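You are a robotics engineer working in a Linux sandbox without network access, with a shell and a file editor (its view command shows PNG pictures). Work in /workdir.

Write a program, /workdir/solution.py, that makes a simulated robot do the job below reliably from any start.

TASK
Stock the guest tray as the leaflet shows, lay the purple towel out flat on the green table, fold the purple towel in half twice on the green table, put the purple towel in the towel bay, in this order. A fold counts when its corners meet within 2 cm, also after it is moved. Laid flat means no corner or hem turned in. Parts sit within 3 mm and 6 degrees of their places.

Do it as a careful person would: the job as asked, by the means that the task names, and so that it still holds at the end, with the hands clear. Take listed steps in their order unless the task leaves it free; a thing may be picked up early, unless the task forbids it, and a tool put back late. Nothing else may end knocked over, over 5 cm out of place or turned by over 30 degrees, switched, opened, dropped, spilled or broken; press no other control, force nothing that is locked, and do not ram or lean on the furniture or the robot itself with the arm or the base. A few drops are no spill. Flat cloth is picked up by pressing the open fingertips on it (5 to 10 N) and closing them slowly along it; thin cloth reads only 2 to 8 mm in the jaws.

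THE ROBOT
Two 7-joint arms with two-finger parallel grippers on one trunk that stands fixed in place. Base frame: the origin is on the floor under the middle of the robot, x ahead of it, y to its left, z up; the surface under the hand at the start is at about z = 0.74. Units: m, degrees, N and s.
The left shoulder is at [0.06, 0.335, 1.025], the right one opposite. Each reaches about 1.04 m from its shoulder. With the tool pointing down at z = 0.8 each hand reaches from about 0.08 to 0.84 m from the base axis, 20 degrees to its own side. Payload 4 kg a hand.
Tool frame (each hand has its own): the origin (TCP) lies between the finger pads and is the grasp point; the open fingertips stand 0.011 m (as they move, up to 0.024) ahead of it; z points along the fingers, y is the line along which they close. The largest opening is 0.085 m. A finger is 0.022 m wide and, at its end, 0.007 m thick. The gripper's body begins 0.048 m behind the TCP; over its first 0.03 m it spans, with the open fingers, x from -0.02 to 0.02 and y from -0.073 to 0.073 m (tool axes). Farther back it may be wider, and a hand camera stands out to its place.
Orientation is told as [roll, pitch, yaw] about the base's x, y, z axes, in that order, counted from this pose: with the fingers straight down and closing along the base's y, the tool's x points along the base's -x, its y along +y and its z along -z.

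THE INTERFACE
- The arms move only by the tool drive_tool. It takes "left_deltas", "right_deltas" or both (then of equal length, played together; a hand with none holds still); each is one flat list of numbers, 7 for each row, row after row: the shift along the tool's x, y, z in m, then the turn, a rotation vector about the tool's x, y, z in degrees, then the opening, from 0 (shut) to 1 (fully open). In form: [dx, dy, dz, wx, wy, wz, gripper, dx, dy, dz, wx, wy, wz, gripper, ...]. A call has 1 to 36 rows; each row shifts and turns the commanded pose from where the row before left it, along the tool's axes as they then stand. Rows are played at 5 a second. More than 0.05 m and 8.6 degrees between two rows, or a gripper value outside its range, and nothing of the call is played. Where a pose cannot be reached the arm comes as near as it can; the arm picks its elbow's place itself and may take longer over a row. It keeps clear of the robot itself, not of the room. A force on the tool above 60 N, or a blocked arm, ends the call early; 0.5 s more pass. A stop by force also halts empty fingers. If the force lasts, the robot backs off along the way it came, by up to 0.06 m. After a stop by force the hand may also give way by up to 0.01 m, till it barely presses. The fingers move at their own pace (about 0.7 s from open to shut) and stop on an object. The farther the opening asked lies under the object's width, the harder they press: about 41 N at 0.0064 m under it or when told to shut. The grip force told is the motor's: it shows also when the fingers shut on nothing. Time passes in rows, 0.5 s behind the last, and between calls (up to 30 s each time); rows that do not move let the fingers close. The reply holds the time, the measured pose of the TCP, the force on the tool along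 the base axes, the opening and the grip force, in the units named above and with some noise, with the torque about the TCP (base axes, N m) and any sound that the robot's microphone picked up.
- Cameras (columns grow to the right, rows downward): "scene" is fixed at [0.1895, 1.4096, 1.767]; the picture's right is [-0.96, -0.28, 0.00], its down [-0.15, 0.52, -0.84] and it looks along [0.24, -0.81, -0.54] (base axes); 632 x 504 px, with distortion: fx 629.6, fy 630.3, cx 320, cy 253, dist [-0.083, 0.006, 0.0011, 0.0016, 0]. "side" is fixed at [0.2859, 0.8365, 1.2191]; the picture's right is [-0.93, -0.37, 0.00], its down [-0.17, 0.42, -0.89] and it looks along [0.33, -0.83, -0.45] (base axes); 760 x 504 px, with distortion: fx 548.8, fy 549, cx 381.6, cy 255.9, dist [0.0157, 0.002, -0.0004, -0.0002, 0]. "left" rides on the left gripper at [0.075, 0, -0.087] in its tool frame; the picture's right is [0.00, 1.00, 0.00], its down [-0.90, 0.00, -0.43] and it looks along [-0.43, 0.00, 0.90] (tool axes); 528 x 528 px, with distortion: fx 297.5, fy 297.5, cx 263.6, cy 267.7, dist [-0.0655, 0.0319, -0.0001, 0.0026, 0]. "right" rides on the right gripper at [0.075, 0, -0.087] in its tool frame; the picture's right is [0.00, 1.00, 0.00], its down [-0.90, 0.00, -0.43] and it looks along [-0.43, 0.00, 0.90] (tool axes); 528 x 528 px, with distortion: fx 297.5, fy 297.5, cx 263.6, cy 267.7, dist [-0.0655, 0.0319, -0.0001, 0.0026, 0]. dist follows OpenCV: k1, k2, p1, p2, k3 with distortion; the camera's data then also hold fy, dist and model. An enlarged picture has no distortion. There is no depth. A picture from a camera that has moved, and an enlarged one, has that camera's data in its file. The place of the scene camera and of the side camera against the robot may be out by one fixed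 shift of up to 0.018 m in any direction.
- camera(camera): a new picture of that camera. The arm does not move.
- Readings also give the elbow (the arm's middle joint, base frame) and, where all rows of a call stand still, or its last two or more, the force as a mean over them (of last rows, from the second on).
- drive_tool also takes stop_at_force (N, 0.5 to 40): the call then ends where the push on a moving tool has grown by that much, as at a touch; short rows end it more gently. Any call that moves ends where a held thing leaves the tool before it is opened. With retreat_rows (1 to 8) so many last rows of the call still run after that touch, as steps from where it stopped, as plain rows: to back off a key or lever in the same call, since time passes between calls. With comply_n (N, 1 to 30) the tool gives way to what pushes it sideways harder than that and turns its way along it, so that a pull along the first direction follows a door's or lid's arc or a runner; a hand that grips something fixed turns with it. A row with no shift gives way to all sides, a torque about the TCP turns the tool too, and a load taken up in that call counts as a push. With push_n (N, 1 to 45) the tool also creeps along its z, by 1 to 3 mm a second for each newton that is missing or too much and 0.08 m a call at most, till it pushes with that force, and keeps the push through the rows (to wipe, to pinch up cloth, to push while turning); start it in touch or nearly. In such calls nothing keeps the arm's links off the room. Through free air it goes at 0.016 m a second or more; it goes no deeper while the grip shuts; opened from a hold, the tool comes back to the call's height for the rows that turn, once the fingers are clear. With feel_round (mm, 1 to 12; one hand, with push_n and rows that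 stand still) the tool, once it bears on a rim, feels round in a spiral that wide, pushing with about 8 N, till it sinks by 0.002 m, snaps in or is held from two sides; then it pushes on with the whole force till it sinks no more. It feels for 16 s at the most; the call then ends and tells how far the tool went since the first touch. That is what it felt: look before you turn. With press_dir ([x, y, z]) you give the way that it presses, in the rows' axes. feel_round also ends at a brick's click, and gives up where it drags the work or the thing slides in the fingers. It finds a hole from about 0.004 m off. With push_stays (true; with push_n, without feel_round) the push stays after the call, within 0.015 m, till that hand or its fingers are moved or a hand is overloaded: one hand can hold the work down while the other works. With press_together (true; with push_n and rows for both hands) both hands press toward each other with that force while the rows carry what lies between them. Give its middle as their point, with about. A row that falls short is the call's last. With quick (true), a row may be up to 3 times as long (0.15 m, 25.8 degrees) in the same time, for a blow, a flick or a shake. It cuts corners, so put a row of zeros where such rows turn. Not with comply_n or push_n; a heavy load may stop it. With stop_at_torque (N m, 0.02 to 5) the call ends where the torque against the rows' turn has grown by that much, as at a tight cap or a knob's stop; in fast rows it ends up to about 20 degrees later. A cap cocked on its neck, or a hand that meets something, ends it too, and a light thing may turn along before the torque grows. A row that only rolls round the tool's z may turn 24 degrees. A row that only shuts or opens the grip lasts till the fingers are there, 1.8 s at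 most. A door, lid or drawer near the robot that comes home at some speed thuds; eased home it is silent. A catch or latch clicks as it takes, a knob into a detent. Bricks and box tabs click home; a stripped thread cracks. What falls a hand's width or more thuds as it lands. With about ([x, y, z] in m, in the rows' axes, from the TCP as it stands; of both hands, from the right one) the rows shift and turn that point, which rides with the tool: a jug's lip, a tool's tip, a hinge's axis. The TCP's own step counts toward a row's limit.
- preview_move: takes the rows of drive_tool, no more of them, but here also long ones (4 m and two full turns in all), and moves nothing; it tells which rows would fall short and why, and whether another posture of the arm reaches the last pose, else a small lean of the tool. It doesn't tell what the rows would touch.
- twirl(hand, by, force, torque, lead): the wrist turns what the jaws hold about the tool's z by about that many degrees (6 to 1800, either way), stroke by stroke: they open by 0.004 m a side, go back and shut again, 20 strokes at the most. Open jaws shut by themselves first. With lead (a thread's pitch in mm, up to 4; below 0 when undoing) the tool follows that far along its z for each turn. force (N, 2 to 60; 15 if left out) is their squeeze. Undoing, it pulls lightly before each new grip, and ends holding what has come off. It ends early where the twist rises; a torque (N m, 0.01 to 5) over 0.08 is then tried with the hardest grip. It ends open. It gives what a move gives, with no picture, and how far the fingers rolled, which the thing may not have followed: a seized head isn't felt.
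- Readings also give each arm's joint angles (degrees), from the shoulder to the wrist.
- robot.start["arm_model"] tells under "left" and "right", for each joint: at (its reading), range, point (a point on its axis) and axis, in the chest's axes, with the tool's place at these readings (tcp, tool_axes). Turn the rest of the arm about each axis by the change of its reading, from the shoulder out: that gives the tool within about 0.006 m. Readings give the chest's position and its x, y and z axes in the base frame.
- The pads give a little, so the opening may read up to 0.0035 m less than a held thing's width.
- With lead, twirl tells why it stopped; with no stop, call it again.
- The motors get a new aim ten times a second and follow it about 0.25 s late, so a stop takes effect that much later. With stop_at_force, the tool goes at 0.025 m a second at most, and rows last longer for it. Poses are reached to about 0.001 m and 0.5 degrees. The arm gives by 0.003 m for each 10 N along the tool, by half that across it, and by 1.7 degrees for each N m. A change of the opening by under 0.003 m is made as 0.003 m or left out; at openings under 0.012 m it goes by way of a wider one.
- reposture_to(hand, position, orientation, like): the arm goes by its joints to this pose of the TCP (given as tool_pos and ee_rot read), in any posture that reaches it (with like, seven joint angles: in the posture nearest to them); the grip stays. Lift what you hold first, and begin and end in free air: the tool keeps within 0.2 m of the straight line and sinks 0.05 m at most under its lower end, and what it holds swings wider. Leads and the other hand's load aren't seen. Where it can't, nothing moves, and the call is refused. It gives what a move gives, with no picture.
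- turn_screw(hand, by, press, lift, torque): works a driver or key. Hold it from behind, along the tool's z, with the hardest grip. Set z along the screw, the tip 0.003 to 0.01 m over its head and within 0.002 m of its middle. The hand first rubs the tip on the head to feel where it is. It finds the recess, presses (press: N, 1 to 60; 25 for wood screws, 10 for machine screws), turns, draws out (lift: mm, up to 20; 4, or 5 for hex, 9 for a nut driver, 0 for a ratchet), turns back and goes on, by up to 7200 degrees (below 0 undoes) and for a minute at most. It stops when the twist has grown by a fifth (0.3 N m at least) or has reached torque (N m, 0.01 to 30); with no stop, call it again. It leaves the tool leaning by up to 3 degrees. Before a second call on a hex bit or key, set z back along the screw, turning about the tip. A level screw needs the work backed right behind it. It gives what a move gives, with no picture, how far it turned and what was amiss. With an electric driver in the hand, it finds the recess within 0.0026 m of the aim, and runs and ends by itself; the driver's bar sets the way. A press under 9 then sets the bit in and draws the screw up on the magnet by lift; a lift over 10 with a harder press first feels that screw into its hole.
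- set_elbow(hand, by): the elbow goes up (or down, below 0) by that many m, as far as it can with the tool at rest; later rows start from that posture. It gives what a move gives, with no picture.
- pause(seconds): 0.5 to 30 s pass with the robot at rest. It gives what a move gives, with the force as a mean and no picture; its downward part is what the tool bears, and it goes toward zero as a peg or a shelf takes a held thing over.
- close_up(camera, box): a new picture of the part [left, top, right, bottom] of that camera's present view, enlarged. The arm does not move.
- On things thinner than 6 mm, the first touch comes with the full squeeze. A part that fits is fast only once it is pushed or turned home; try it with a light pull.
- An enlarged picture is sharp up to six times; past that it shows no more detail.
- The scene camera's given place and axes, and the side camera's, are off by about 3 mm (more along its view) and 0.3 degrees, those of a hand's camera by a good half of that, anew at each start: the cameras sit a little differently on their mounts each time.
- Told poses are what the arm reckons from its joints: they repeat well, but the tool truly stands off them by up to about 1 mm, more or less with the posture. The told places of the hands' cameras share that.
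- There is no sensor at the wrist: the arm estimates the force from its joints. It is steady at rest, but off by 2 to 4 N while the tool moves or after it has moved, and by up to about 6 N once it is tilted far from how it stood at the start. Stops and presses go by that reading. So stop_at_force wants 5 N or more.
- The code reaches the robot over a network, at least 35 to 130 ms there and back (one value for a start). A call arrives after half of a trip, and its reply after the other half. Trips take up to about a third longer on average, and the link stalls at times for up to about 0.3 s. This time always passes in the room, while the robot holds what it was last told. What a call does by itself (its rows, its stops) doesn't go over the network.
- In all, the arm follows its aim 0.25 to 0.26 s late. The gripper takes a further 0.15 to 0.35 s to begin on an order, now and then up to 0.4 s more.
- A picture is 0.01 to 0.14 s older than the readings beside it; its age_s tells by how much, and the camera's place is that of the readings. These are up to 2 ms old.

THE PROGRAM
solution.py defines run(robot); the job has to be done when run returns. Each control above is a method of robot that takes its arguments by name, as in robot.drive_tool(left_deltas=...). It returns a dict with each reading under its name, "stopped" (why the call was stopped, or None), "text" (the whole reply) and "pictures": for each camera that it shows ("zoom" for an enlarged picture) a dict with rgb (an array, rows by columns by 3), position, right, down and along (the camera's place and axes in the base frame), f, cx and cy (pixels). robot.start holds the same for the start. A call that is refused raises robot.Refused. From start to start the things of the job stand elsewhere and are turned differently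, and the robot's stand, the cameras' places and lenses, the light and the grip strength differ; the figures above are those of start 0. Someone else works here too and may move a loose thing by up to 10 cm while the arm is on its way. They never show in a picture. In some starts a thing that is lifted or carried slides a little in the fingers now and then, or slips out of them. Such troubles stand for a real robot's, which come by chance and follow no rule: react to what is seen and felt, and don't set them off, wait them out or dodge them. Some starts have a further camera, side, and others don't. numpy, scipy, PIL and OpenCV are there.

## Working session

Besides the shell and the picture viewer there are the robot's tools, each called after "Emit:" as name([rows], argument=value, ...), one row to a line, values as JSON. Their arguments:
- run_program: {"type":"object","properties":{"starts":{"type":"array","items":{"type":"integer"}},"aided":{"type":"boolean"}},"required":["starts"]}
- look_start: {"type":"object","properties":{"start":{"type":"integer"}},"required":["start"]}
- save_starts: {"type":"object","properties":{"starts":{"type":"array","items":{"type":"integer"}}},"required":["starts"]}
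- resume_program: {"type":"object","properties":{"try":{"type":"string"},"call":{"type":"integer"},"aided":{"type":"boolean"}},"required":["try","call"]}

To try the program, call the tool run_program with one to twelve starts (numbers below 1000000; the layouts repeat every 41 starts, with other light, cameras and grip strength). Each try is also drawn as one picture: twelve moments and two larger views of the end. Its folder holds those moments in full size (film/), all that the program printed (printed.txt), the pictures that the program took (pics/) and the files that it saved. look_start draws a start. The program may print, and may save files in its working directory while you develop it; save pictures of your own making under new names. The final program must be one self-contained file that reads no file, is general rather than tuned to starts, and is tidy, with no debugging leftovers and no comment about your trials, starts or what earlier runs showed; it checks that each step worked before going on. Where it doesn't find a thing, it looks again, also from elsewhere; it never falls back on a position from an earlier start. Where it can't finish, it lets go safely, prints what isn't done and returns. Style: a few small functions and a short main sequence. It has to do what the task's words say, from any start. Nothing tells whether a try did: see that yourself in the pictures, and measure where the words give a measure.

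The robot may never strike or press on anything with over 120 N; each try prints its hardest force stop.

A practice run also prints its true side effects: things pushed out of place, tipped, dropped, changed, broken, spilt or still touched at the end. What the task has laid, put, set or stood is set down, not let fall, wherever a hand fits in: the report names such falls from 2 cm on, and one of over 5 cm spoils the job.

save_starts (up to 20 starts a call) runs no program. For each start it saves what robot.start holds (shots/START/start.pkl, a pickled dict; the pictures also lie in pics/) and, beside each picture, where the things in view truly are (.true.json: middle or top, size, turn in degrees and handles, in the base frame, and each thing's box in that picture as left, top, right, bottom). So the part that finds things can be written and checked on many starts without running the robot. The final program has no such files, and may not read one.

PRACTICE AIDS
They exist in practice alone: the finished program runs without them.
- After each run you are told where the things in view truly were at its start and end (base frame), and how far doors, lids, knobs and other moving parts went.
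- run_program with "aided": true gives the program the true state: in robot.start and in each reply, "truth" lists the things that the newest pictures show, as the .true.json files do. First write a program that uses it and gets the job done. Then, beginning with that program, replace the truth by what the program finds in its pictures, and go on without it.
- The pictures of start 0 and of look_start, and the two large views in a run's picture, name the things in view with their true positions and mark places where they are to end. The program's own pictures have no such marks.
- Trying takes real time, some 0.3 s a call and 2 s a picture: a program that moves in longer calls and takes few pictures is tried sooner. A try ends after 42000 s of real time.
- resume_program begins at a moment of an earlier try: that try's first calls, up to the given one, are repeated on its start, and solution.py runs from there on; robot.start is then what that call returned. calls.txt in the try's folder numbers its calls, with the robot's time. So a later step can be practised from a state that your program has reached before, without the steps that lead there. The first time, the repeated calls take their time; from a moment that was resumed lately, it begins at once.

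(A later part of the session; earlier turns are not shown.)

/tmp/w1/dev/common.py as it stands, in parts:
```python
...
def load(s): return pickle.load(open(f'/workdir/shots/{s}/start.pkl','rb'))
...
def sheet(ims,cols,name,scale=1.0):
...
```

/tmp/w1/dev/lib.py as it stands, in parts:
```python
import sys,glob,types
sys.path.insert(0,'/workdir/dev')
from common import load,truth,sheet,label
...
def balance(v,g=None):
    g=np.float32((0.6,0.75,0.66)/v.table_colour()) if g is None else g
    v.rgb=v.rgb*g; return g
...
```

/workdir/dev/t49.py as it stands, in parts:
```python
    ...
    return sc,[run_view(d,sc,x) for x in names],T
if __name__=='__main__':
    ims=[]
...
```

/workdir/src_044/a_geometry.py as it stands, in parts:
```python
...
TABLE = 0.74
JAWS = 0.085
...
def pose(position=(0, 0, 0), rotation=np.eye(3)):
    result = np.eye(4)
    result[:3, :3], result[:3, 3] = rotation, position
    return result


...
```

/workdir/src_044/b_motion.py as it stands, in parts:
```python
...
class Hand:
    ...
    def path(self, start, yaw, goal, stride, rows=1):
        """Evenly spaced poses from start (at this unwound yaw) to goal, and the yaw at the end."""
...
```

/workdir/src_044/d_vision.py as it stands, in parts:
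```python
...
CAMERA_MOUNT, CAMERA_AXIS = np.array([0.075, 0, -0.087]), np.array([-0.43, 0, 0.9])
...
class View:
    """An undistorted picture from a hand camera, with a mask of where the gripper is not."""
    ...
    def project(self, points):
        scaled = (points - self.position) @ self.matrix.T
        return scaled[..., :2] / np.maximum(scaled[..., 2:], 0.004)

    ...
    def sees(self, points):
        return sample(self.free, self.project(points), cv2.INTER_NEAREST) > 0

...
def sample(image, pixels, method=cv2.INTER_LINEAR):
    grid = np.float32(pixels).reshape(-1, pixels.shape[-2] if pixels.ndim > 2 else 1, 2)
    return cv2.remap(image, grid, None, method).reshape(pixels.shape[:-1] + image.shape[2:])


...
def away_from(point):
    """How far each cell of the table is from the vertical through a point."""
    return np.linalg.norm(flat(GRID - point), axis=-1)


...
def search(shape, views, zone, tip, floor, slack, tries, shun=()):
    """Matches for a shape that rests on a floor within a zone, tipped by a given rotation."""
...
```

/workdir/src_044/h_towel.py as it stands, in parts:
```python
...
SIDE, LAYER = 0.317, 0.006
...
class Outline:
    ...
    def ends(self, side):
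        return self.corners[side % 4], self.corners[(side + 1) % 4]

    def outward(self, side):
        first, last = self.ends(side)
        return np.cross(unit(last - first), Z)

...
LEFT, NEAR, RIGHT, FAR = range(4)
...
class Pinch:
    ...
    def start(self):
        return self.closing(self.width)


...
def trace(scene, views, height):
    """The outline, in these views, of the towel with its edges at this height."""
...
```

View /workdir/view/a.png

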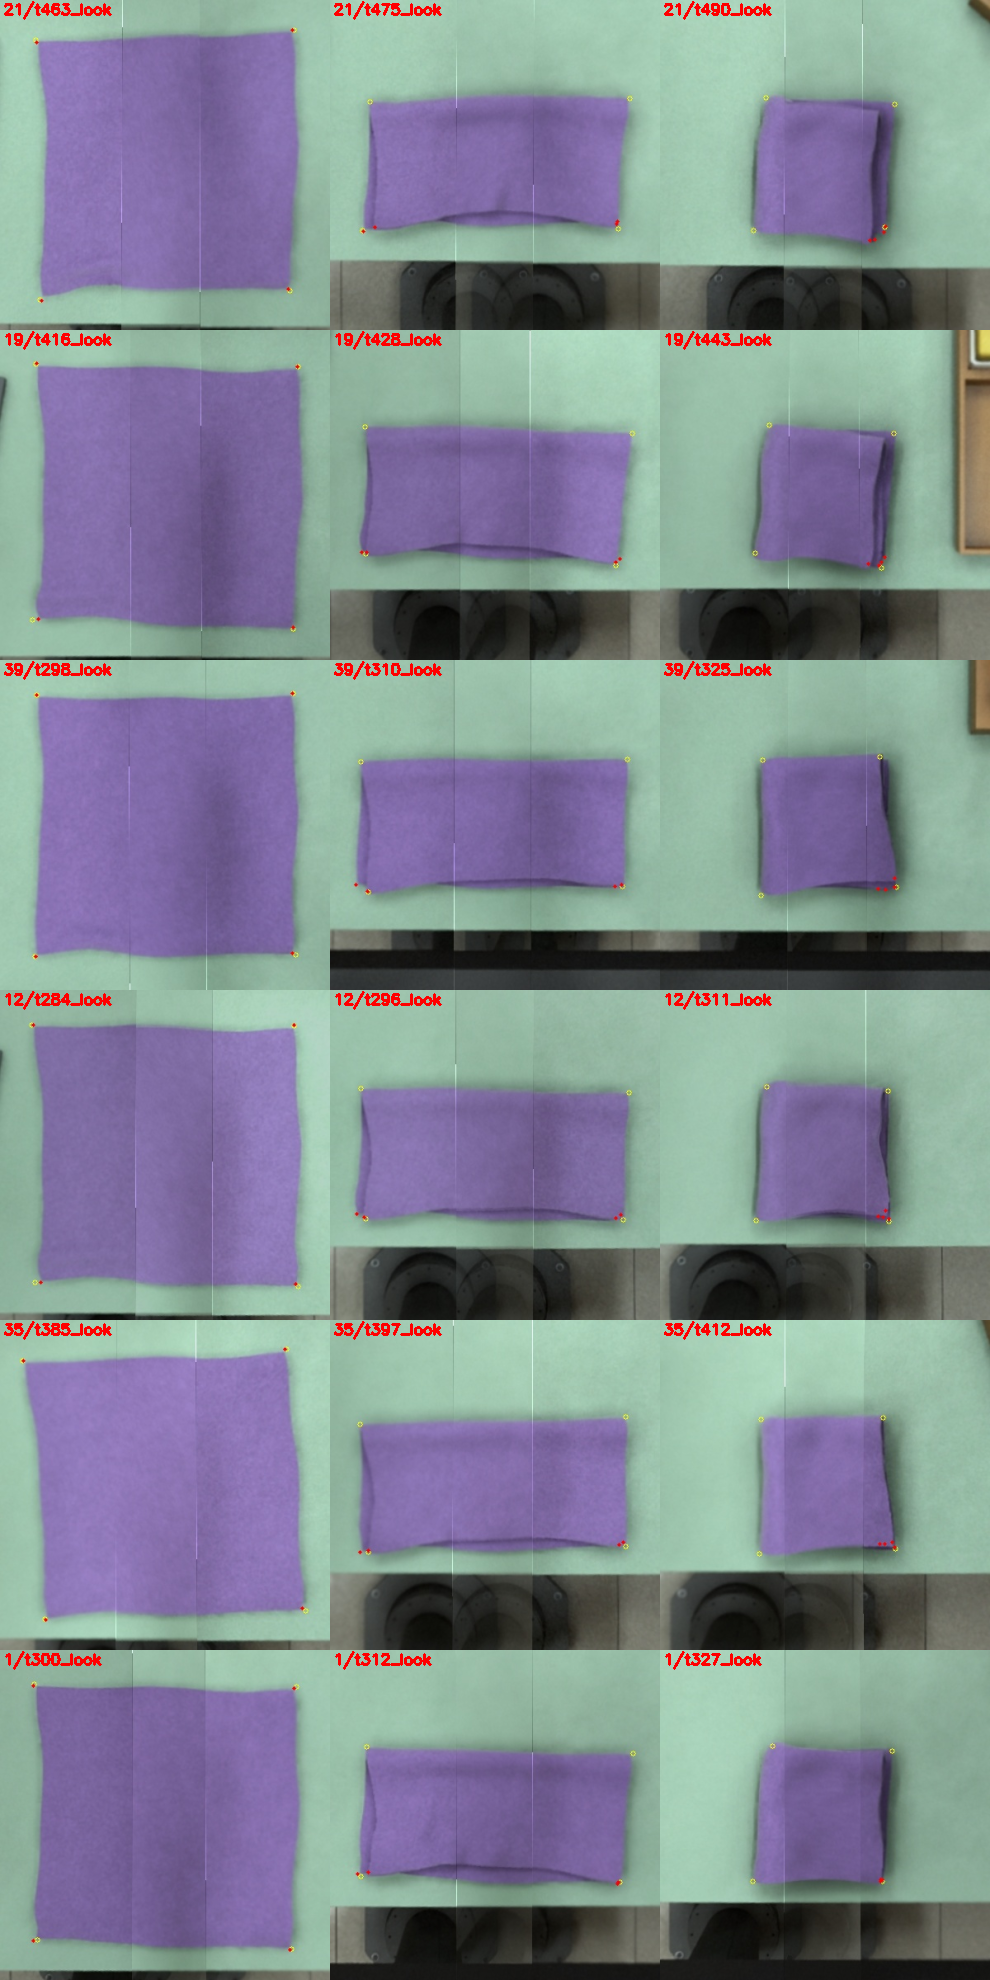

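```bash
cd /workdir && cat > dev/f2.py <<'E'
# fold 2 outcome against the strip's shape
import sys,re,glob,numpy as np
rows=[]
for run in sys.argv[1:]:
  for d in sorted(glob.glob(f'/workdir/runs/{run}_start*')):
    L=open(d+'/log.txt').read().split('\n'); ev=[]
    for a,b in zip(L,L[1:]):
        m=re.search(r'TOWEL (\w+)',a)
        if m and 'true' in b: ev.append((m.group(1),np.array(eval(re.search(r'true (\[\[.*\]\])',b).group(1))),a))
    for i,e in enumerate(ev):
        if e[0]=='turned' and i+2<len(ev) and ev[i-1][2].count("('")==1:
            c=np.array(eval(re.search(r'(\[\[.*\]\])',ev[i-2][2]).group(1)),float); r=c[2]-c[1]; r/=np.linalg.norm(r); n=np.array([r[1],-r[0]]); ax=np.array([n,r]).T
            s=(c-c[2])@ax; c0=(ev[i-2][1][:,:2]-c[2])@ax; end=(ev[i+1][1][:,:2]-c[2])@ax
            q=eval(re.search(r'(\[[-0-9., ]+\])\)\]$',ev[i-1][2]).group(1)); hand=re.search(r"\('(\w)",ev[i-1][2]).group(1)
            sl,sr=s[0,1]-s[1,1],s[3,1]-s[2,1]
            rows.append([sl,sr,-s[1,1],c0[1,1]-s[1,1],c0[2,1],c0[1,0],c0[2,0],c0[0,1]-c0[1,1],*(end[1]-end[2]),*(end[0]-end[2])])
            print(d.split('/')[-1].ljust(12),hand,'q7 %4d'%q[6],'shear L %3d R %3d len %3d | B0 %3d C0 %3d near B0 %3d C0 %3d AB %3d | BC %3d %3d AC %3d %3d'%tuple(np.round(rows[-1])),'yaw %d'%np.degrees(np.arctan2(r[0],-r[1])))
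R=np.array(rows); np.set_printoptions(precision=2,suppress=True,linewidth=200)
print(np.corrcoef(R.T)[8:])
for k in range(8,12):
    A=np.c_[R[:,[0,1]],np.ones(len(R))]; w=np.linalg.lstsq(A,R[:,k],rcond=None)[0]; print(k,w,R[:,k].std(),(A@w-R[:,k]).std())
E
python3 dev/f2.py 037 040 041 042
```

```text
037_start26  l q7   13 shear L   7 R  17 len 317 | B0  -2 C0  -2 near B0  -4 C0   1 AB  16 | BC  -4   3 AC   2   4 yaw -1
037_start27  r q7  -58 shear L   1 R  15 len 309 | B0 -10 C0  -5 near B0  -3 C0   0 AB   7 | BC   3   1 AC   6  12 yaw 0
037_start36  r q7  -43 shear L  13 R  18 len 316 | B0  -1 C0  -6 near B0  -1 C0   1 AB  10 | BC   0   0 AC   4   5 yaw 0
037_start39  r q7  -51 shear L  -5 R   9 len 308 | B0 -15 C0  -9 near B0  -9 C0   0 AB  14 | BC -13  20 AC  -2  20 yaw 1
040_start28  l q7   -4 shear L  -3 R   9 len 308 | B0 -12 C0  -6 near B0  -6 C0  -8 AB   9 | BC   4   7 AC  11  13 yaw -1
040_start30  r q7  -62 shear L  -4 R  11 len 308 | B0 -13 C0  -8 near B0  -7 C0  -1 AB   9 | BC  -6   8 AC  -1  15 yaw 2
040_start31  l q7   25 shear L   9 R  11 len 316 | B0   0 C0  -5 near B0   3 C0   0 AB  18 | BC   9  -2 AC   1   4 yaw 1
040_start33  r q7  -42 shear L   0 R  13 len 310 | B0 -12 C0  -8 near B0  -9 C0   0 AB   9 | BC  -7  12 AC   3  17 yaw 6
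040_start34  l q7    8 shear L  -7 R  16 len 302 | B0 -10 C0  -1 near B0  -5 C0  -5 AB   6 | BC   2  -7 AC   7   8 yaw 0
040_start35  r q7  -37 shear L  -8 R   4 len 311 | B0 -11 C0  -8 near B0   0 C0  -2 AB  10 | BC  -2  15 AC   4  18 yaw 1
040_start40  r q7  -41 shear L -12 R  10 len 302 | B0 -15 C0  -5 near B0  -3 C0   0 AB  14 | BC   1   0 AC   5   4 yaw 4
041_start1   l q7    8 shear L   3 R  12 len 314 | B0  -4 C0  -3 near B0  -3 C0   2 AB  13 | BC   2   0 AC   0   2 yaw -1
041_start12  r q7  -49 shear L  -6 R   8 len 311 | B0 -12 C0  -9 near B0  -6 C0  -1 AB   9 | BC  -7   9 AC   3  13 yaw 0
041_start14  l q7   15 shear L -11 R  25 len 288 | B0 -18 C0   4 near B0  -4 C0   2 AB  16 | BC  -4   0 AC   2   0 yaw 4
041_start16  l q7   20 shear L  -2 R  12 len 300 | B0 -15 C0  -4 near B0  -5 C0  -2 AB  11 | BC   2  -7 AC   9  -4 yaw 0
041_start17  r q7  -49 shear L  -4 R   8 len 306 | B0 -11 C0  -3 near B0  -2 C0  -1 AB   8 | BC   0  -6 AC  -2  12 yaw 0
041_start6   l q7    6 shear L  -5 R   5 len 310 | B0  -8 C0  -3 near B0  -2 C0  -3 AB   9 | BC   5 -12 AC   8   1 yaw 0
041_start9   r q7  -39 shear L   4 R  11 len 317 | B0   1 C0   0 near B0  -2 C0 -11 AB   8 | BC  11  -8 AC   9   6 yaw -2
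042_start18  l q7   -2 shear L   2 R  10 len 317 | B0   0 C0  -2 near B0  -2 C0   1 AB  14 | BC   0   1 AC   8   1 yaw 0
042_start19  l q7   -1 shear L  -9 R  11 len 303 | B0  -6 C0   4 near B0  -2 C0  -9 AB   6 | BC   9 -20 AC  10  -6 yaw -2
042_start21  l q7   11 shear L  10 R  16 len 310 | B0   2 C0   0 near B0   1 C0  -9 AB  14 | BC  17 -19 AC  16 -13 yaw 0
042_start23  l q7   -6 shear L -11 R  14 len 296 | B0 -18 C0   4 near B0 -11 C0  -6 AB  15 | BC   1 -10 AC  11  -5 yaw 0
042_start25  r q7  -45 shear L  -3 R  18 len 297 | B0 -18 C0  -6 near B0  -9 C0   1 AB  15 | BC  -5   0 AC   3   0 yaw 4
[[ 0.36 -0.03  0.19  0.6   0.51  0.67 -0.67 -0.1   1.   -0.79  0.69 -0.61]
 [-0.12 -0.21  0.18 -0.33 -0.76 -0.39  0.53  0.1  -0.79  1.   -0.62  0.84]
 [ 0.04  0.03 -0.09  0.22  0.48  0.16 -0.73 -0.14  0.69 -0.62  1.   -0.6 ]
 [-0.16 -0.41  0.26 -0.25 -0.74 -0.28  0.27 -0.34 -0.61  0.84 -0.6   1.  ]]
8 [ 0.35 -0.12  2.95] 6.471438062163781 6.011864828790279
9 [-0.12 -0.42  4.44] 9.709848468069932 9.45230756206901
10 [0.02 0.02 4.88] 4.558817309168967 4.554473482963319
11 [-0.11 -0.72 14.18] 8.3613476878253 7.585724818430809
```

```bash
cd /workdir && cat > dev/f3.py <<'E'
# fold 2: aiming error against process noise
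import sys,re; sys.path.insert(0,'/workdir/dev')
from lib import *
import pickle
class V(View):
    def __init__(s,t):
        s.rgb=np.float32(t[0])/200; s.position,s.matrix=t[1],t[2]; s.free=np.unpackbits(t[3])[:528*528].reshape(528,528)
def outl(f,layers):
    w=pickle.load(open(f,'rb')); sc=types.SimpleNamespace(towel=away_from(w['towel'])<0.01)
    return trace(sc,[V(t) for t in w['views']],LAYER*layers)
if __name__=='__main__':
  rows=[]
  for run in sys.argv[1:]:
   for d in sorted(glob.glob(f'/workdir/runs/{run}_start*')):
    L=open(d+'/log.txt').read().split('\n'); ev=[]
    for a,b in zip(L,L[1:]):
        m=re.search(r'\[(\d+) .*TOWEL (\w+)',a)
        if m and 'true' in b: ev.append((m.group(2),np.array(eval(re.search(r'true (\[\[.*\]\])',b).group(1)))/1000,a,int(m.group(1))))
    for i,e in enumerate(ev):
        if e[0]=='turned' and i+2<len(ev) and ev[i-1][2].count("('")==1:
            o=outl(f'{d}/w{ev[i-2][3]:03d}.pkl',2); k=[j for j in range(i) if ev[j][0]=='turned'][-1]; fl=outl(f'{d}/w{ev[k-2][3]:03d}.pkl',1)
            n=o.outward(NEAR); out=np.cross(n,Z)
            left,right=(o.edge(c-0.012*n,out*s) for c,s in zip(o.ends(NEAR),(1,-1))); mid=(left+right)/2
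            mirror=lambda p:p-2*out*((p-mid)@out)
            c0,end=ev[i-2][1],ev[i+1][1]; ax=np.array([n,-out]).T*1000
            edge=o.edge(np.mean(o.ends(LEFT),axis=0),out)
            aim=(mirror(c0[1])-c0[2])@ax; pb=(end[1]-mirror(c0[1]))@ax; pa=(end[0]-mirror(c0[0]))@ax; pc=(end[2]-c0[2])@ax
            fb,fc=(fl.corners[1]-c0[1])@ax,(fl.corners[2]-c0[2])@ax
            q=eval(re.search(r'(\[[-0-9., ]+\])\)\]$',ev[i-1][2]).group(1)); hand=re.search(r"\('(\w)",ev[i-1][2]).group(1)
            rows.append([*aim,*pb,*pa,*pc,*fb,*fc,(edge-c0[1])@out*1000,hand=='r',*((c0[0]-c0[1])@ax)])
            print(d.split('/')[-1].ljust(12),hand,'aim %3d %3d | B %3d %3d | A %3d %3d | C %3d %3d | flat-true B %3d %3d C %3d %3d | edge-B %3d r %d | AB %3d %3d'%tuple(np.round(rows[-1])))
  R=np.array(rows,float); np.set_printoptions(precision=1); print(R.mean(0)); print(R.std(0)); np.set_printoptions(precision=2); print(np.corrcoef(R.T)[2:6]); np.save('/tmp/f3.npy',R)
E
python3 dev/f3.py 037 040 041 042
```

```text
037_start26  l aim  -6   7 | B   2  -4 | A   7  14 | C   0   0 | flat-true B   1   3 C   1  -1 | edge-B  -7 r 0 | AB   1  16
037_start27  r aim  -3   9 | B   5  -9 | A   8   9 | C  -1  -1 | flat-true B  -1  -3 C   2  -3 | edge-B  -7 r 1 | AB   0   7
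037_start36  r aim   0  10 | B   1 -10 | A   9   5 | C   1   0 | flat-true B  -1   1 C  -1   2 | edge-B  -9 r 1 | AB  -4  10
037_start39  r aim  -9  12 | B  -2   8 | A   0  22 | C   1   0 | flat-true B   2   2 C  -2   4 | edge-B  -4 r 1 | AB   8  14
040_start28  l aim   2   9 | B   2  -1 | A   4  14 | C   0   1 | flat-true B   4   4 C   0   3 | edge-B  -6 r 0 | AB   5   9
040_start30  r aim  -7  11 | B   1  -3 | A   1  13 | C   0   0 | flat-true B   4   0 C  -2   3 | edge-B  -5 r 1 | AB   4   9
040_start31  l aim   3   7 | B   8  -8 | A   6  16 | C   2   1 | flat-true B   1   3 C  -2   2 | edge-B  -7 r 0 | AB  -6  18
040_start33  r aim  -9  13 | B   2  -2 | A   4  12 | C   0  -1 | flat-true B   2  -2 C  -3   2 | edge-B  -8 r 1 | AB   8   9
040_start34  l aim   0   4 | B   3 -10 | A   6  11 | C   1   1 | flat-true B   2  -1 C   2  -2 | edge-B  -4 r 0 | AB   2   6
040_start35  r aim   2  10 | B  -3   6 | A   5  19 | C   1   1 | flat-true B   0   1 C  -1   2 | edge-B  -2 r 1 | AB  -2  10
040_start40  r aim  -3   7 | B   5  -7 | A   6  11 | C   1   0 | flat-true B   1   3 C  -2   2 | edge-B  -4 r 1 | AB   3  14
041_start1   l aim  -5   9 | B   7  -8 | A   8   7 | C   0   1 | flat-true B  -1   7 C  -1   0 | edge-B  -3 r 0 | AB  -2  13
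041_start12  r aim  -3   9 | B  -4  -1 | A   2  12 | C   0  -1 | flat-true B   0  -3 C   0   1 | edge-B  -5 r 1 | AB   4   9
041_start14  l aim  -7   9 | B   5  -8 | A   9   8 | C   2   1 | flat-true B   2   8 C  -4   3 | edge-B  -5 r 0 | AB   2  16
041_start16  l aim  -3   9 | B   6 -15 | A  10  -1 | C   1   1 | flat-true B   1   3 C  -2   1 | edge-B -10 r 0 | AB   3  11
041_start17  r aim  -1   7 | B   1 -13 | A   0  13 | C   0   0 | flat-true B   0  -2 C   0  -2 | edge-B  -7 r 1 | AB  -1   8
041_start6   l aim   1   1 | B   5 -13 | A   9   9 | C   1   0 | flat-true B   3  -2 C   1  -1 | edge-B  -3 r 0 | AB  -1   9
041_start9   r aim   9   1 | B   2  -9 | A   3  13 | C   0   0 | flat-true B  -4  -3 C   4  -5 | edge-B  -3 r 1 | AB  -3   8
042_start18  l aim  -2   3 | B   3  -2 | A  16  12 | C   1   0 | flat-true B   0   1 C  -1   1 | edge-B   0 r 0 | AB  -5  14
042_start19  l aim   6  -6 | B   3 -13 | A   5   6 | C   0   0 | flat-true B  -4   1 C   3  -2 | edge-B  -2 r 0 | AB   0   6
042_start21  l aim  10   0 | B   7 -19 | A  11   1 | C   0   0 | flat-true B   3   3 C   3  -1 | edge-B  -6 r 0 | AB  -5  14
042_start23  l aim  -6   0 | B   8 -10 | A  10  10 | C   1   0 | flat-true B   7   4 C   3  -3 | edge-B  -6 r 0 | AB   8  15
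042_start25  r aim -11  10 | B   7  -9 | A  10   5 | C   1   0 | flat-true B   3   2 C  -2   2 | edge-B -10 r 1 | AB   5  15
[-1.9  6.5  3.3 -6.9  6.5 10.4  0.6  0.2  1.1  1.3 -0.2  0.5 -5.4  0.5  1.  11.3]
[5.4 4.5 3.2 6.4 3.8 5.2 0.7 0.6 2.4 3.  2.1 2.3 2.5 0.5 4.2 3.4]
[[ 0.06 -0.33  1.   -0.7   0.6  -0.6   0.22  0.25  0.27  0.46  0.08 -0.26 -0.25 -0.55 -0.2   0.4 ]
 [-0.4   0.55 -0.7   1.   -0.38  0.81  0.05 -0.05  0.04 -0.04 -0.41  0.54  0.26  0.38  0.36  0.09]
 [ 0.05 -0.3   0.6  -0.38  1.   -0.55  0.32  0.14  0.11  0.33  0.01 -0.09 -0.01 -0.53 -0.36  0.4 ]
 [-0.12  0.29 -0.6   0.81 -0.55  1.    0.07 -0.01  0.03 -0.2  -0.14  0.21  0.36  0.32  0.16  0.04]]
```

```bash
cd /workdir && cat > dev/ov.py <<'E'
# overhead pictures from a run's own pictures: ov.py RUN_start x y  371,372 384,385 ...
import sys,json; sys.path.insert(0,'/workdir/dev')
from lib import *
def pv(d,n):
    f=glob.glob(f'/workdir/runs/{d}/pics/{n:03d}_*.png')[0]; p=json.load(open(f[:-3]+'json')); p['rgb']=cv2.imread(f)[...,::-1]
    r,dn,al=(np.array(p[k]) for k in('right','down','along')); R=np.array([-0.9*dn-0.43*al,r,-0.43*dn+0.9*al]).T; R=Rotation.from_matrix(R).as_matrix()
    T=pose(np.array(p['position'])-R@CAMERA_MOUNT,R); v=View(p,T,JAWS,CAMERA_MOUNT); balance(v); return v
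if __name__=='__main__':
  d=sys.argv[1]; c=np.array([float(sys.argv[2]),float(sys.argv[3]),TABLE]); ims=[]
  for a in sys.argv[4:]:
    a,_,h=a.partition('@'); vs=[pv(d,int(n)) for n in a.split(',')]
    g=c+np.arange(0.2,-0.2,-0.0008)[:,None,None]*X+np.arange(0.2,-0.2,-0.0008)[:,None]*Y+float(h or 6)/1000*Z
    im=np.uint8(np.clip(sum(sample(v.rgb*v.free[...,None],v.project(g)) for v in vs)/np.maximum(sum(v.sees(g)*1.0 for v in vs),1)[...,None],0,1)*255).copy()
    im[::25,::25]=(255,255,0); ims.append(im)
  sheet(ims,3,'/workdir/view/a.png')
E
python3 dev/ov.py 044_start161 0.45 -0.06 371,372 384,385@10 388@10 399,400@20 404@20 412@20
```

```text
(no output)
```

View /workdir/view/a.png

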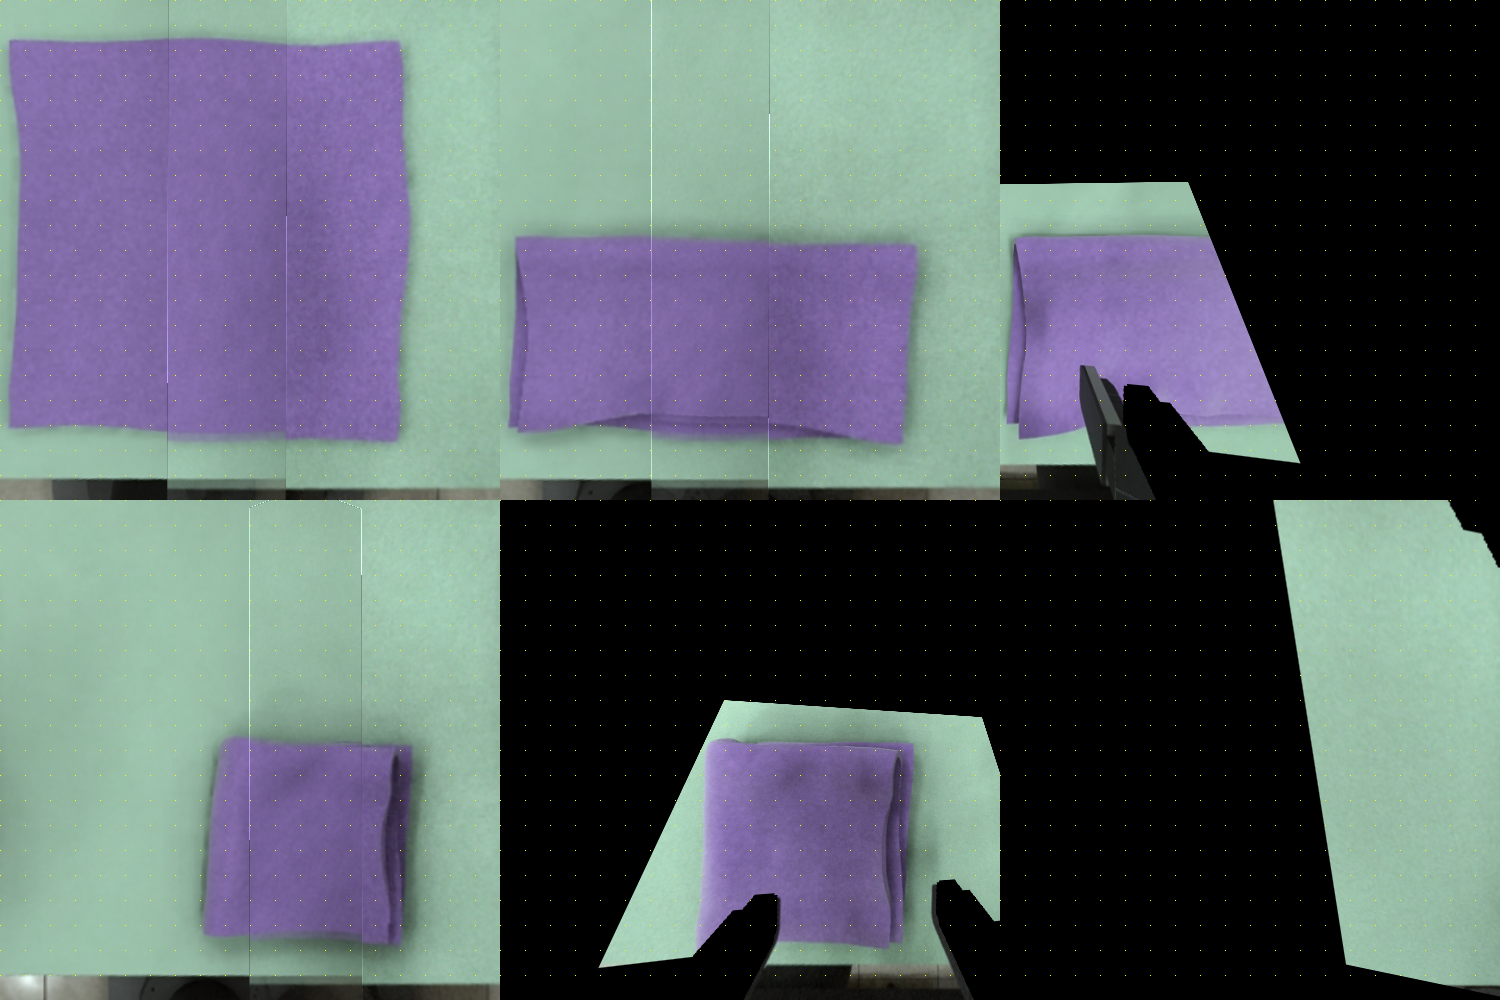

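```bash
cd /workdir && python3 dev/ov.py 044_start161 0.41 -0.41 412@25; cp view/a.png view/b.png; for r in 037 040 041 042; do for d in runs/${r}_start*; do echo -n "$(basename $d) "; grep -h 'stow options' $d/log.txt | tail -1 | sed 's/.*\] \[\[/[[/' | tr '\n' ' '; grep -h 'TOWEL pinched' $d/log.txt | tail -1 | sed 's/.*pinched//' | cut -c1-20 | tr '\n' ' '; grep -h '\] bay' $d/log.txt | tail -1 | sed 's/.*\] bay//'; echo; done; done | grep bay -v | grep -v '^$'; ls runs/044_start161/film
```

```text
037_start26 [[0, 9], [0, 9], [0, 9], [0, 9]]  [('right', 0.0148,   [ 464.7 -593.9  745. ] yaw -31.5 tilt 0.0 outward [-0.52 -0.85  0.  ]
037_start27 [[0, 9], [0, 9], [0, 9], [0, 9]]  [('right', 0.0137,   [ 400.3 -374.7  745. ] yaw -104.0 tilt 0.0 outward [-0.24 -0.97  0.  ]
037_start30 
037_start34 
037_start35 
037_start36 [[0, 9], [0, 9], [0, 9], [0, 9]]  [('right', 0.0147,   [ 615.2 -621.4  745. ] yaw -51.9 tilt 0.0 outward [-0.79 -0.62  0.  ]
037_start39 [[0, 9], [0, 9], [0, 9], [0, 9]]  [('right', 0.0136,   [ 698.3 -363.   745. ] yaw 89.5 tilt 0.0 outward [-0.01 -1.    0.  ]
040_start28 [[0, 9], [0, 9], [0, 9], [0, 9]]  [('right', 0.0145,   [ 434.7 -391.7  745. ] yaw -89.5 tilt 0.0 outward [ 0.01 -1.    0.  ]
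040_start30 [[0, 9], [0, 9], [0, 9], [0, 9]]  [('right', 0.0147,   [ 581.8 -543.2  745. ] yaw -55.5 tilt 0.0 outward [ 0.57 -0.82  0.  ]
040_start31 [[0, 9], [0, 9], [0, 9], [0, 9]]  [('right', 0.0137,   [ 600.5 -436.   745. ] yaw 7.9 tilt 0.0 outward [ 0.14 -0.99  0.  ]
040_start33 [[0, 9], [0, 9], [0, 9], [0, 9]]  [('right', 0.0147,   [ 598.9 -642.5  745. ] yaw -21.5 tilt 0.0 outward [-0.37 -0.93  0.  ]
040_start34 [[0, 9], [0, 9], [0, 9], [0, 9]]  [('right', 0.0135,   [ 687.  -537.6  745. ] yaw -21.0 tilt 0.0 outward [-0.36 -0.93  0.  ]
040_start35 [[0, 24], [0, 24], [0, 9], [0, 9]]  [('right', 0.0147,   [ 806.4 -441.1  745. ] yaw 107.7 tilt 0.0 outward [-0.95 -0.3   0.  ]
040_start40 [[0, 24], [0, 19], [0, 9], [0, 9]]  [('right', 0.0149,   [ 799.5 -420.   745. ] yaw 104.5 tilt 0.0 outward [-0.97 -0.25  0.  ]
041_start1 [[0, 9], [0, 9], [0, 9], [0, 9]]  [('right', 0.0151,   [ 709.  -479.3  745. ] yaw 102.8 tilt 0.0 outward [ 0.22 -0.98  0.  ]
041_start12 [[0, 9], [0, 9], [0, 9], [0, 9]]  [('right', 0.014, [  [ 621. -622.  745.] yaw -45.6 tilt 0.0 outward [-0.71 -0.7   0.  ]
041_start14 [[0, 9], [0, 9], [0, 9], [0, 9]]  [('right', 0.0149,   [ 649.6 -490.   745. ] yaw -7.1 tilt 0.0 outward [-0.12 -0.99  0.  ]
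041_start16 [[0, 9], [0, 9], [0, 9], [0, 9]]  [('right', 0.0132,   [ 628.7 -323.   745. ] yaw 77.0 tilt 0.0 outward [-0.23 -0.97  0.  ]
041_start17 [[0, 9], [0, 9], [0, 9], [0, 9]]  [('right', 0.0143,   [ 546.6 -499.6  745. ] yaw -85.3 tilt 0.0 outward [ 0.08 -1.    0.  ]
041_start6 [[0, 9], [0, 9], [0, 9], [0, 9]]  [('right', 0.0129,   [ 491.6 -447.7  745. ] yaw -89.2 tilt 0.0 outward [ 0.01 -1.    0.  ]
041_start9 [[0, 9], [0, 9], [0, 9], [0, 9]]  [('right', 0.0135,   [ 608.  -599.3  745. ] yaw -47.5 tilt 0.0 outward [-0.74 -0.68  0.  ]
042_start18 [[0, 9], [0, 9], [0, 9], [0, 9]]  [('right', 0.0156,   [ 639.3 -440.4  745. ] yaw -18.5 tilt 0.0 outward [-0.32 -0.95  0.  ]
042_start19 [[0, 9], [0, 9], [0, 9], [0, 9]]  [('right', 0.0157,   [ 462.8 -403.4  745. ] yaw -90.1 tilt 0.0 outward [-0. -1.  0.]
042_start21 [[0, 9], [0, 9], [0, 9], [0, 9]]  [('right', 0.0133,   [ 608.9 -479.7  745. ] yaw -40.3 tilt 0.0 outward [-0.65 -0.76  0.  ]
042_start22 
042_start23 [[0, 9], [0, 9], [0, 9], [0, 9]]  [('right', 0.0128,   [ 564.1 -406.1  745. ] yaw -34.0 tilt 0.0 outward [-0.56 -0.83  0.  ]
042_start25 [[0, 9], [0, 9], [0, 9], [0, 9]]  [('right', 0.0137,   [ 449.1 -617.1  745. ] yaw -25.7 tilt 0.0 outward [-0.43 -0.9   0.  ]
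042_start29 
00_0s.png
01_34s.png
02_64s.png
03_94s.png
04_127s.png
05_163s.png
06_220s.png
07_279s.png
08_350s.png
09_436s.png
10_576s.png
11_708s.png
```

View /workdir/view/b.png

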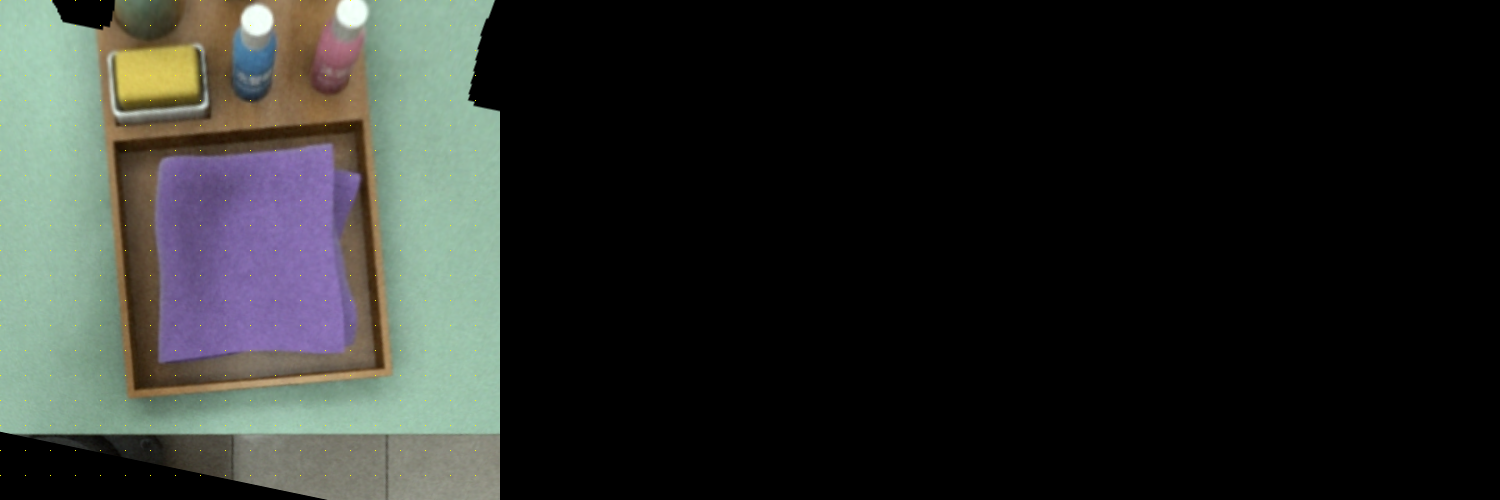

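```bash
cd /workdir && cat > dev/st2.py <<'E'
# corner offsets through the stow: (toward near edge, toward open end, z) relative to the mean of the corners
import sys,re,glob,numpy as np
S=[]
for run in sys.argv[1:]:
  for d in sorted(glob.glob(f'/workdir/runs/{run}_start*')):
    T=open(d+'/log.txt').read(); L=T.split('\n'); ev=[]
    for a,b in zip(L,L[1:]):
        m=re.search(r'TOWEL (\w+)',a)
        if m and 'true' in b: ev.append((m.group(1),np.array(eval(re.search(r'true (\[\[.*\]\])',b).group(1))),a))
    m=re.findall(r'outward \[(.*)\]',T); k=[i for i,e in enumerate(ev) if e[0]=='lifted']
    if not(k and m): continue
    k=k[-1]; c=np.array(eval(re.search(r'(\[\[.*\]\])',ev[k-2][2]).group(1)),float); o=c[2:].mean(0)-c[:2].mean(0); o/=np.linalg.norm(o)
    o2=np.array(list(map(float,m[-1].split())))[:2]
    f=lambda q,o:np.c_[(q[:,:2]-q[:,:2].mean(0))@np.array([[o[1],-o[0]],o]).T,q[:,2]-q[:,2].mean()]
    S.append([f(ev[k+j][1],o if j<1 else o2) for j in range(-2,5)])
S=np.array(S); np.set_printoptions(precision=0,suppress=True,linewidth=200)
for j,n in enumerate('look pinched lifted over in letgo stowed'.split()):
    print(n.ljust(8),' | '.join('ABCD'[c]+' '+' '.join('%4.0f'%v for v in S[:,j,c].mean(0))+' ±'+','.join('%.0f'%v for v in S[:,j,c].std(0)) for c in (1,0,3,2)))
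E
python3 dev/st2.py 037 040 041 042; ls runs/03[34]_start*/t*.jpg | head -40; cat dev/mkexp.py
```

```text
look     B   -1   -2   12 ±4,5,2 | A    3    4    0 ±2,4,1 | D   -1    1   -3 ±2,3,1 | C   -2   -2   -9 ±3,5,1
pinched  B    4   -7   30 ±6,11,9 | A    3    4   -2 ±4,3,4 | D   -3    3   -9 ±4,5,4 | C   -5   -0  -18 ±7,5,5
lifted   B    4  -10   30 ±6,12,8 | A    2    4   -0 ±3,3,4 | D   -3    4  -10 ±4,5,5 | C   -4    1  -21 ±5,5,4
over     B    4  -10   32 ±6,12,9 | A    3    4    0 ±4,4,5 | D   -3    4  -10 ±4,6,5 | C   -4    2  -23 ±5,5,5
in       B    3  -11   34 ±5,12,10 | A    3    4   -1 ±4,4,5 | D   -2    4  -10 ±4,6,5 | C   -4    3  -23 ±5,5,4
letgo    B    1   -2   11 ±4,4,2 | A    2    5    0 ±3,3,1 | D   -3    3   -4 ±3,4,1 | C   -0   -6   -8 ±3,3,1
stowed   B    1   -2   11 ±4,4,2 | A    2    5    0 ±3,3,1 | D   -3    3   -4 ±3,4,1 | C   -0   -6   -8 ±3,3,1
runs/033_start0/t014_look.jpg
runs/033_start0/t025_look.jpg
runs/033_start0/t037_look.jpg
runs/033_start0/t050_look.jpg
runs/033_start0/t056_V0a.jpg
runs/033_start0/t059_V0b.jpg
runs/033_start0/t062_V0c.jpg
runs/033_start0/t065_V0d.jpg
runs/033_start0/t069_look.jpg
runs/033_start10/t014_look.jpg
runs/033_start10/t025_look.jpg
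runs/033_start10/t034_look.jpg
runs/033_start10/t046_look.jpg
runs/033_start10/t059_look.jpg
runs/033_start10/t065_V4a.jpg
runs/033_start10/t069_V4b.jpg
runs/033_start10/t072_V4c.jpg
runs/033_start10/t075_V4d.jpg
runs/033_start10/t079_look.jpg
runs/033_start13/t014_look.jpg
runs/033_start13/t025_look.jpg
runs/033_start13/t037_look.jpg
runs/033_start13/t047_look.jpg
runs/033_start13/t053_V5a.jpg
runs/033_start13/t057_V5b.jpg
runs/033_start13/t060_V5c.jpg
runs/033_start13/t063_V5d.jpg
runs/033_start13/t067_look.jpg
runs/033_start20/t014_look.jpg
runs/033_start20/t022_look.jpg
runs/033_start20/t031_look.jpg
runs/033_start20/t043_look.jpg
runs/033_start20/t056_look.jpg
runs/033_start20/t062_V3a.jpg
runs/033_start20/t066_V3b.jpg
runs/033_start20/t069_V3c.jpg
runs/033_start20/t072_V3d.jpg
runs/033_start20/t076_look.jpg
runs/033_start4/t014_look.jpg
runs/033_start4/t025_look.jpg
# build solution.py = src + restored scene + experiment body:  python3 dev/mkexp.py scene.pkl kept.pkl exp.py
import sys,pickle,base64,glob,zlib
s=pickle.load(open(sys.argv[1],'rb')); s.pop('all'); s.pop('latest')
k=pickle.load(open(sys.argv[2],'rb')); k={a:k[a] for a in('held','items','widths')}
blob=base64.b64encode(zlib.compress(pickle.dumps((s,k)))).decode()
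src=''.join(open(f).read() for f in sorted(glob.glob('/workdir/src/*.py')))
src+='''
import base64,zlib
def restore(robot):
    d,k=pickle.loads(zlib.decompress(base64.b64decode(%r)))
    arms=Arms.__new__(Arms); arms.robot=robot; arms.latest=robot.start if 'left_tool_pos' in robot.start else robot.pause(seconds=0.5)
    arms.left,arms.right=arms.hands=Hand(arms,'left',1),Hand(arms,'right',-1)
    sc=Scene(arms); watch(sc)
    for t,(n,F,lost,seated) in zip([sc.tray,sc.board,sc.leaflet,*sc.parts],d['things']):
        t.frame,t.lost=F,lost
        if seated is not None: t.seated=seated
    sc.holders=[Thing('holder',HOLDER,F) for F in d['holders']]
    N=GRID.shape[0]*GRID.shape[1]; sc.table,sc.bare,sc.towel=[np.unpackbits(m)[:N].reshape(GRID.shape[:2])>0 for m in d['maps']]
    sc.mounts={h:d['mounts'][h.name] for h in sc.arms.hands}; sc.balances={h:d['balances'][h.name] for h in sc.arms.hands}
    return sc,k
''' % blob
open('/workdir/solution.py','w').write(src+open(sys.argv[3]).read())
```

```bash
cd /workdir && ls runs/03[3-7]_start*/t*.jpg | grep -v 'look\|stowed' | sed 's/.*_\([^_]*\)\.jpg/\1/' | sort | uniq -c | tr '\n' ';'; echo; grep -h 'V[0-9]' runs/033_start*/log.txt | cut -c1-150 | head -40; ls runs/03[3-7]_start*/t*{pinched,lifted,over,in,letgo}.jpg 2>/dev/null | head -60
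```

```text
      2 V0a;      2 V0b;      2 V0c;      2 V0d;      1 V1a;      1 V1b;      1 V1c;      1 V1d;      1 V2a;      1 V2b;      1 V2c;      1 V2d;      1 V3a;      1 V3b;      1 V3c;      1 V3d;      1 V4a;      1 V4b;      1 V4c;      1 V4d;      1 V5a;      1 V5b;      1 V5c;      1 V5d;      7 in;     29 letgo;      7 lifted;
[66 108 843] XX V0 w 208 tipz 14 along ABCD pinch [-1, -6, 3, 4] [0, 5, -3, -1] hangz [109, 124, 93, 89] down [-13, -18, 13, 18] end [-23, -24, 32, 15
[82 131 1066] XX V3 w 172 F 3.7 11.7 L 28 along ABCD pinch [11, 12, -23, 0] hang [-15, 0, 20, -5] down [13, 16, -27, -2] end [-2, -2, -10, 14] across 
[76 131 1016] XX V4 w 141 F -0.4 4.3 L 91 along ABCD pinch [1, -3, 1, 2] hang [7, 13, -14, -6] down [-5, -6, 19, -8] end [-3, -6, 17, -8] across [-16,
[92 157 1244] XX V1 w 163 F 0.6 4.6 L 70 along ABCD pinch [4, -1, -4, 1] hang [13, 24, -36, -1] down [-3, -9, 11, 1] end [-2, -6, 14, -6] across [-4, 
[64 104 715] XX V5 w 115 F 1.1 3.4 L 95 along ABCD pinch [-1, 1, 0, 0] hang [28, 3, -27, -5] down [-4, -9, 3, 10] end [-4, -11, 4, 11] across [18, -4,
[79 132 1009] XX V2 w 155 tipz 11 along ABCD pinch [3, -27, 8, 16] [14, -3, -7, -4] hangz [137, 63, 58, 105] down [13, -62, 24, 26] end [12, -69, 34, 
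[73 122 973] XX V3 w 107 F 0.5 6.9 L 22 along ABCD pinch [3, 17, -18, -3] hang [24, 39, -42, -21] down [2, 15, -14, -3] end [0, 0, 3, -2] across [-1, 
[88 148 1230] XX V0 w 187 tipz 15 along ABCD pinch [2, -6, 2, 2] [1, 8, -6, -3] hangz [94, 111, 62, 71] down [1, -4, 11, -7] end [1, -1, 10, -10] acro
[66 100 816] XX V0 w 156 tipz 12 along ABCD pinch [2, -3, -1, 2] [0, 9, -4, -4] hangz [100, 121, 80, 84] down [-6, -13, 6, 13] end [-10, -10, 13, 7] a
[82 122 1052] XX V3 w 163 F 0.9 7.4 L 13 along ABCD pinch [7, 12, -11, -7] hang [-11, 48, -10, -27] down [6, 15, -13, -8] end [4, -2, -8, 5] across [0
[64 100 787] XX V1 w 168 F 3.7 4.5 L 86 along ABCD pinch [0, 2, -1, -1] hang [7, 22, -22, -7] down [-7, -11, 30, -13] end [-6, -7, 25, -12] across [-1
[80 125 1027] XX V4 w 180 F 5.6 9.5 L 76 along ABCD pinch [1, 0, 0, -1] hang [14, 27, -47, 5] down [-1, 3, -18, 16] end [1, 3, -19, 15] across [0, 3, 
[66 97 747] XX V2 w 164 tipz 16 along ABCD pinch [7, 9, -10, -5] [6, 6, -7, -6] hangz [102, 112, 68, 108] down [7, 13, -13, -7] end [4, -4, 1, -1] acr
[82 121 1006] XX V5 w 189 F 2.9 9.8 L 67 along ABCD pinch [-1, 3, -1, -1] hang [17, 25, -66, 24] down [-11, 0, 15, -4] end [-11, -2, 16, -4] across [1
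runs/034_start0/t019_letgo.jpg
runs/034_start0/t031_letgo.jpg
runs/034_start0/t044_letgo.jpg
runs/034_start0/t056_lifted.jpg
runs/034_start0/t059_in.jpg
runs/034_start0/t061_letgo.jpg
runs/034_start10/t019_letgo.jpg
runs/034_start10/t031_letgo.jpg
runs/034_start10/t044_letgo.jpg
runs/034_start10/t056_lifted.jpg
runs/034_start10/t059_in.jpg
runs/034_start10/t061_letgo.jpg
runs/034_start13/t019_letgo.jpg
runs/034_start13/t031_letgo.jpg
runs/034_start13/t044_letgo.jpg
runs/034_start13/t056_lifted.jpg
runs/034_start13/t059_in.jpg
runs/034_start13/t061_letgo.jpg
runs/034_start20/t019_letgo.jpg
runs/034_start20/t029_letgo.jpg
runs/034_start20/t038_letgo.jpg
runs/034_start20/t051_letgo.jpg
runs/034_start20/t063_lifted.jpg
runs/034_start20/t066_in.jpg
runs/034_start20/t068_letgo.jpg
runs/034_start4/t019_letgo.jpg
runs/034_start4/t031_letgo.jpg
runs/034_start4/t044_letgo.jpg
runs/034_start4/t056_lifted.jpg
runs/034_start4/t059_in.jpg
runs/034_start4/t061_letgo.jpg
runs/034_start5/t019_letgo.jpg
runs/034_start5/t031_letgo.jpg
runs/034_start5/t044_letgo.jpg
runs/034_start5/t056_lifted.jpg
runs/034_start5/t059_in.jpg
runs/034_start5/t061_letgo.jpg
runs/034_start8/t019_letgo.jpg
runs/034_start8/t031_letgo.jpg
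runs/034_start8/t044_letgo.jpg
runs/034_start8/t056_lifted.jpg
runs/034_start8/t059_in.jpg
runs/034_start8/t061_letgo.jpg
```

```bash
cd /workdir && python3 - <<'E'
import numpy as np
R=np.load('/tmp/f3.npy'); np.set_printoptions(precision=1,suppress=True,linewidth=200)
fb,fc=R[:,8:10],R[:,10:12]
aim=np.c_[fc[:,0]-fb[:,0],fb[:,1]+fc[:,1]]
print(aim.mean(0),aim.std(0))
for w in (0,0.3,0.5,1):
    t=R[:,2:4]+(1-w)*aim+w*R[:,:2]; print(w,t.mean(0),t.std(0))
t=R[:,2:4]+aim; print(t-t.mean(0))
for h in (0,1): m=R[:,13]==h; print(h,R[m,2:6].mean(0),R[m,2:6].std(0))
E
python3 - <<'E'
import pickle,glob
print(sorted(int(f.split('/')[-1]) for f in glob.glob('/workdir/shots/*'))[-3:])
d=pickle.load(open('/workdir/shots/3/start.pkl','rb')); print(d['left_tool_pos'],d['right_tool_pos'])
E
```

```text
[-1.2  1.7] [3.5 4.4]
0 [ 2.  -5.2] [4.4 8.6]
0.3 [ 1.9 -3.8] [4.8 8.7]
0.5 [ 1.7 -2.8] [5.1 8.8]
1 [ 1.4 -0.4] [6.4 9.7]
[[ -0.6   3.4]
 [  5.2  -9.4]
 [ -1.1  -1.7]
 [ -8.1  19.5]
 [ -4.2  10.6]
 [ -6.3   5.5]
 [  2.3   2.1]
 [ -4.4   3.7]
 [  1.   -8. ]
 [ -5.8  14.8]
 [ -0.3   3.3]
 [  5.    4.7]
 [ -5.6   2.3]
 [ -2.7   8.6]
 [  1.3  -5.5]
 [ -0.8 -11.9]
 [  1.2 -10.5]
 [  8.2 -11.3]
 [  0.9   5.4]
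 [  8.2  -9.1]
 [  5.6 -11.9]
 [  1.3  -4.2]
 [ -0.2  -0.2]]
0 [ 5.  -9.3  8.4  8.8] [2.2 5.2 3.2 5. ]
1 [ 1.4 -4.4  4.4 12.1] [3.2 6.6 3.3 4.9]
[49, 50, 51]
[0.5388, 0.0713, 1.0485] [0.4588, -0.2918, 1.0457]
```

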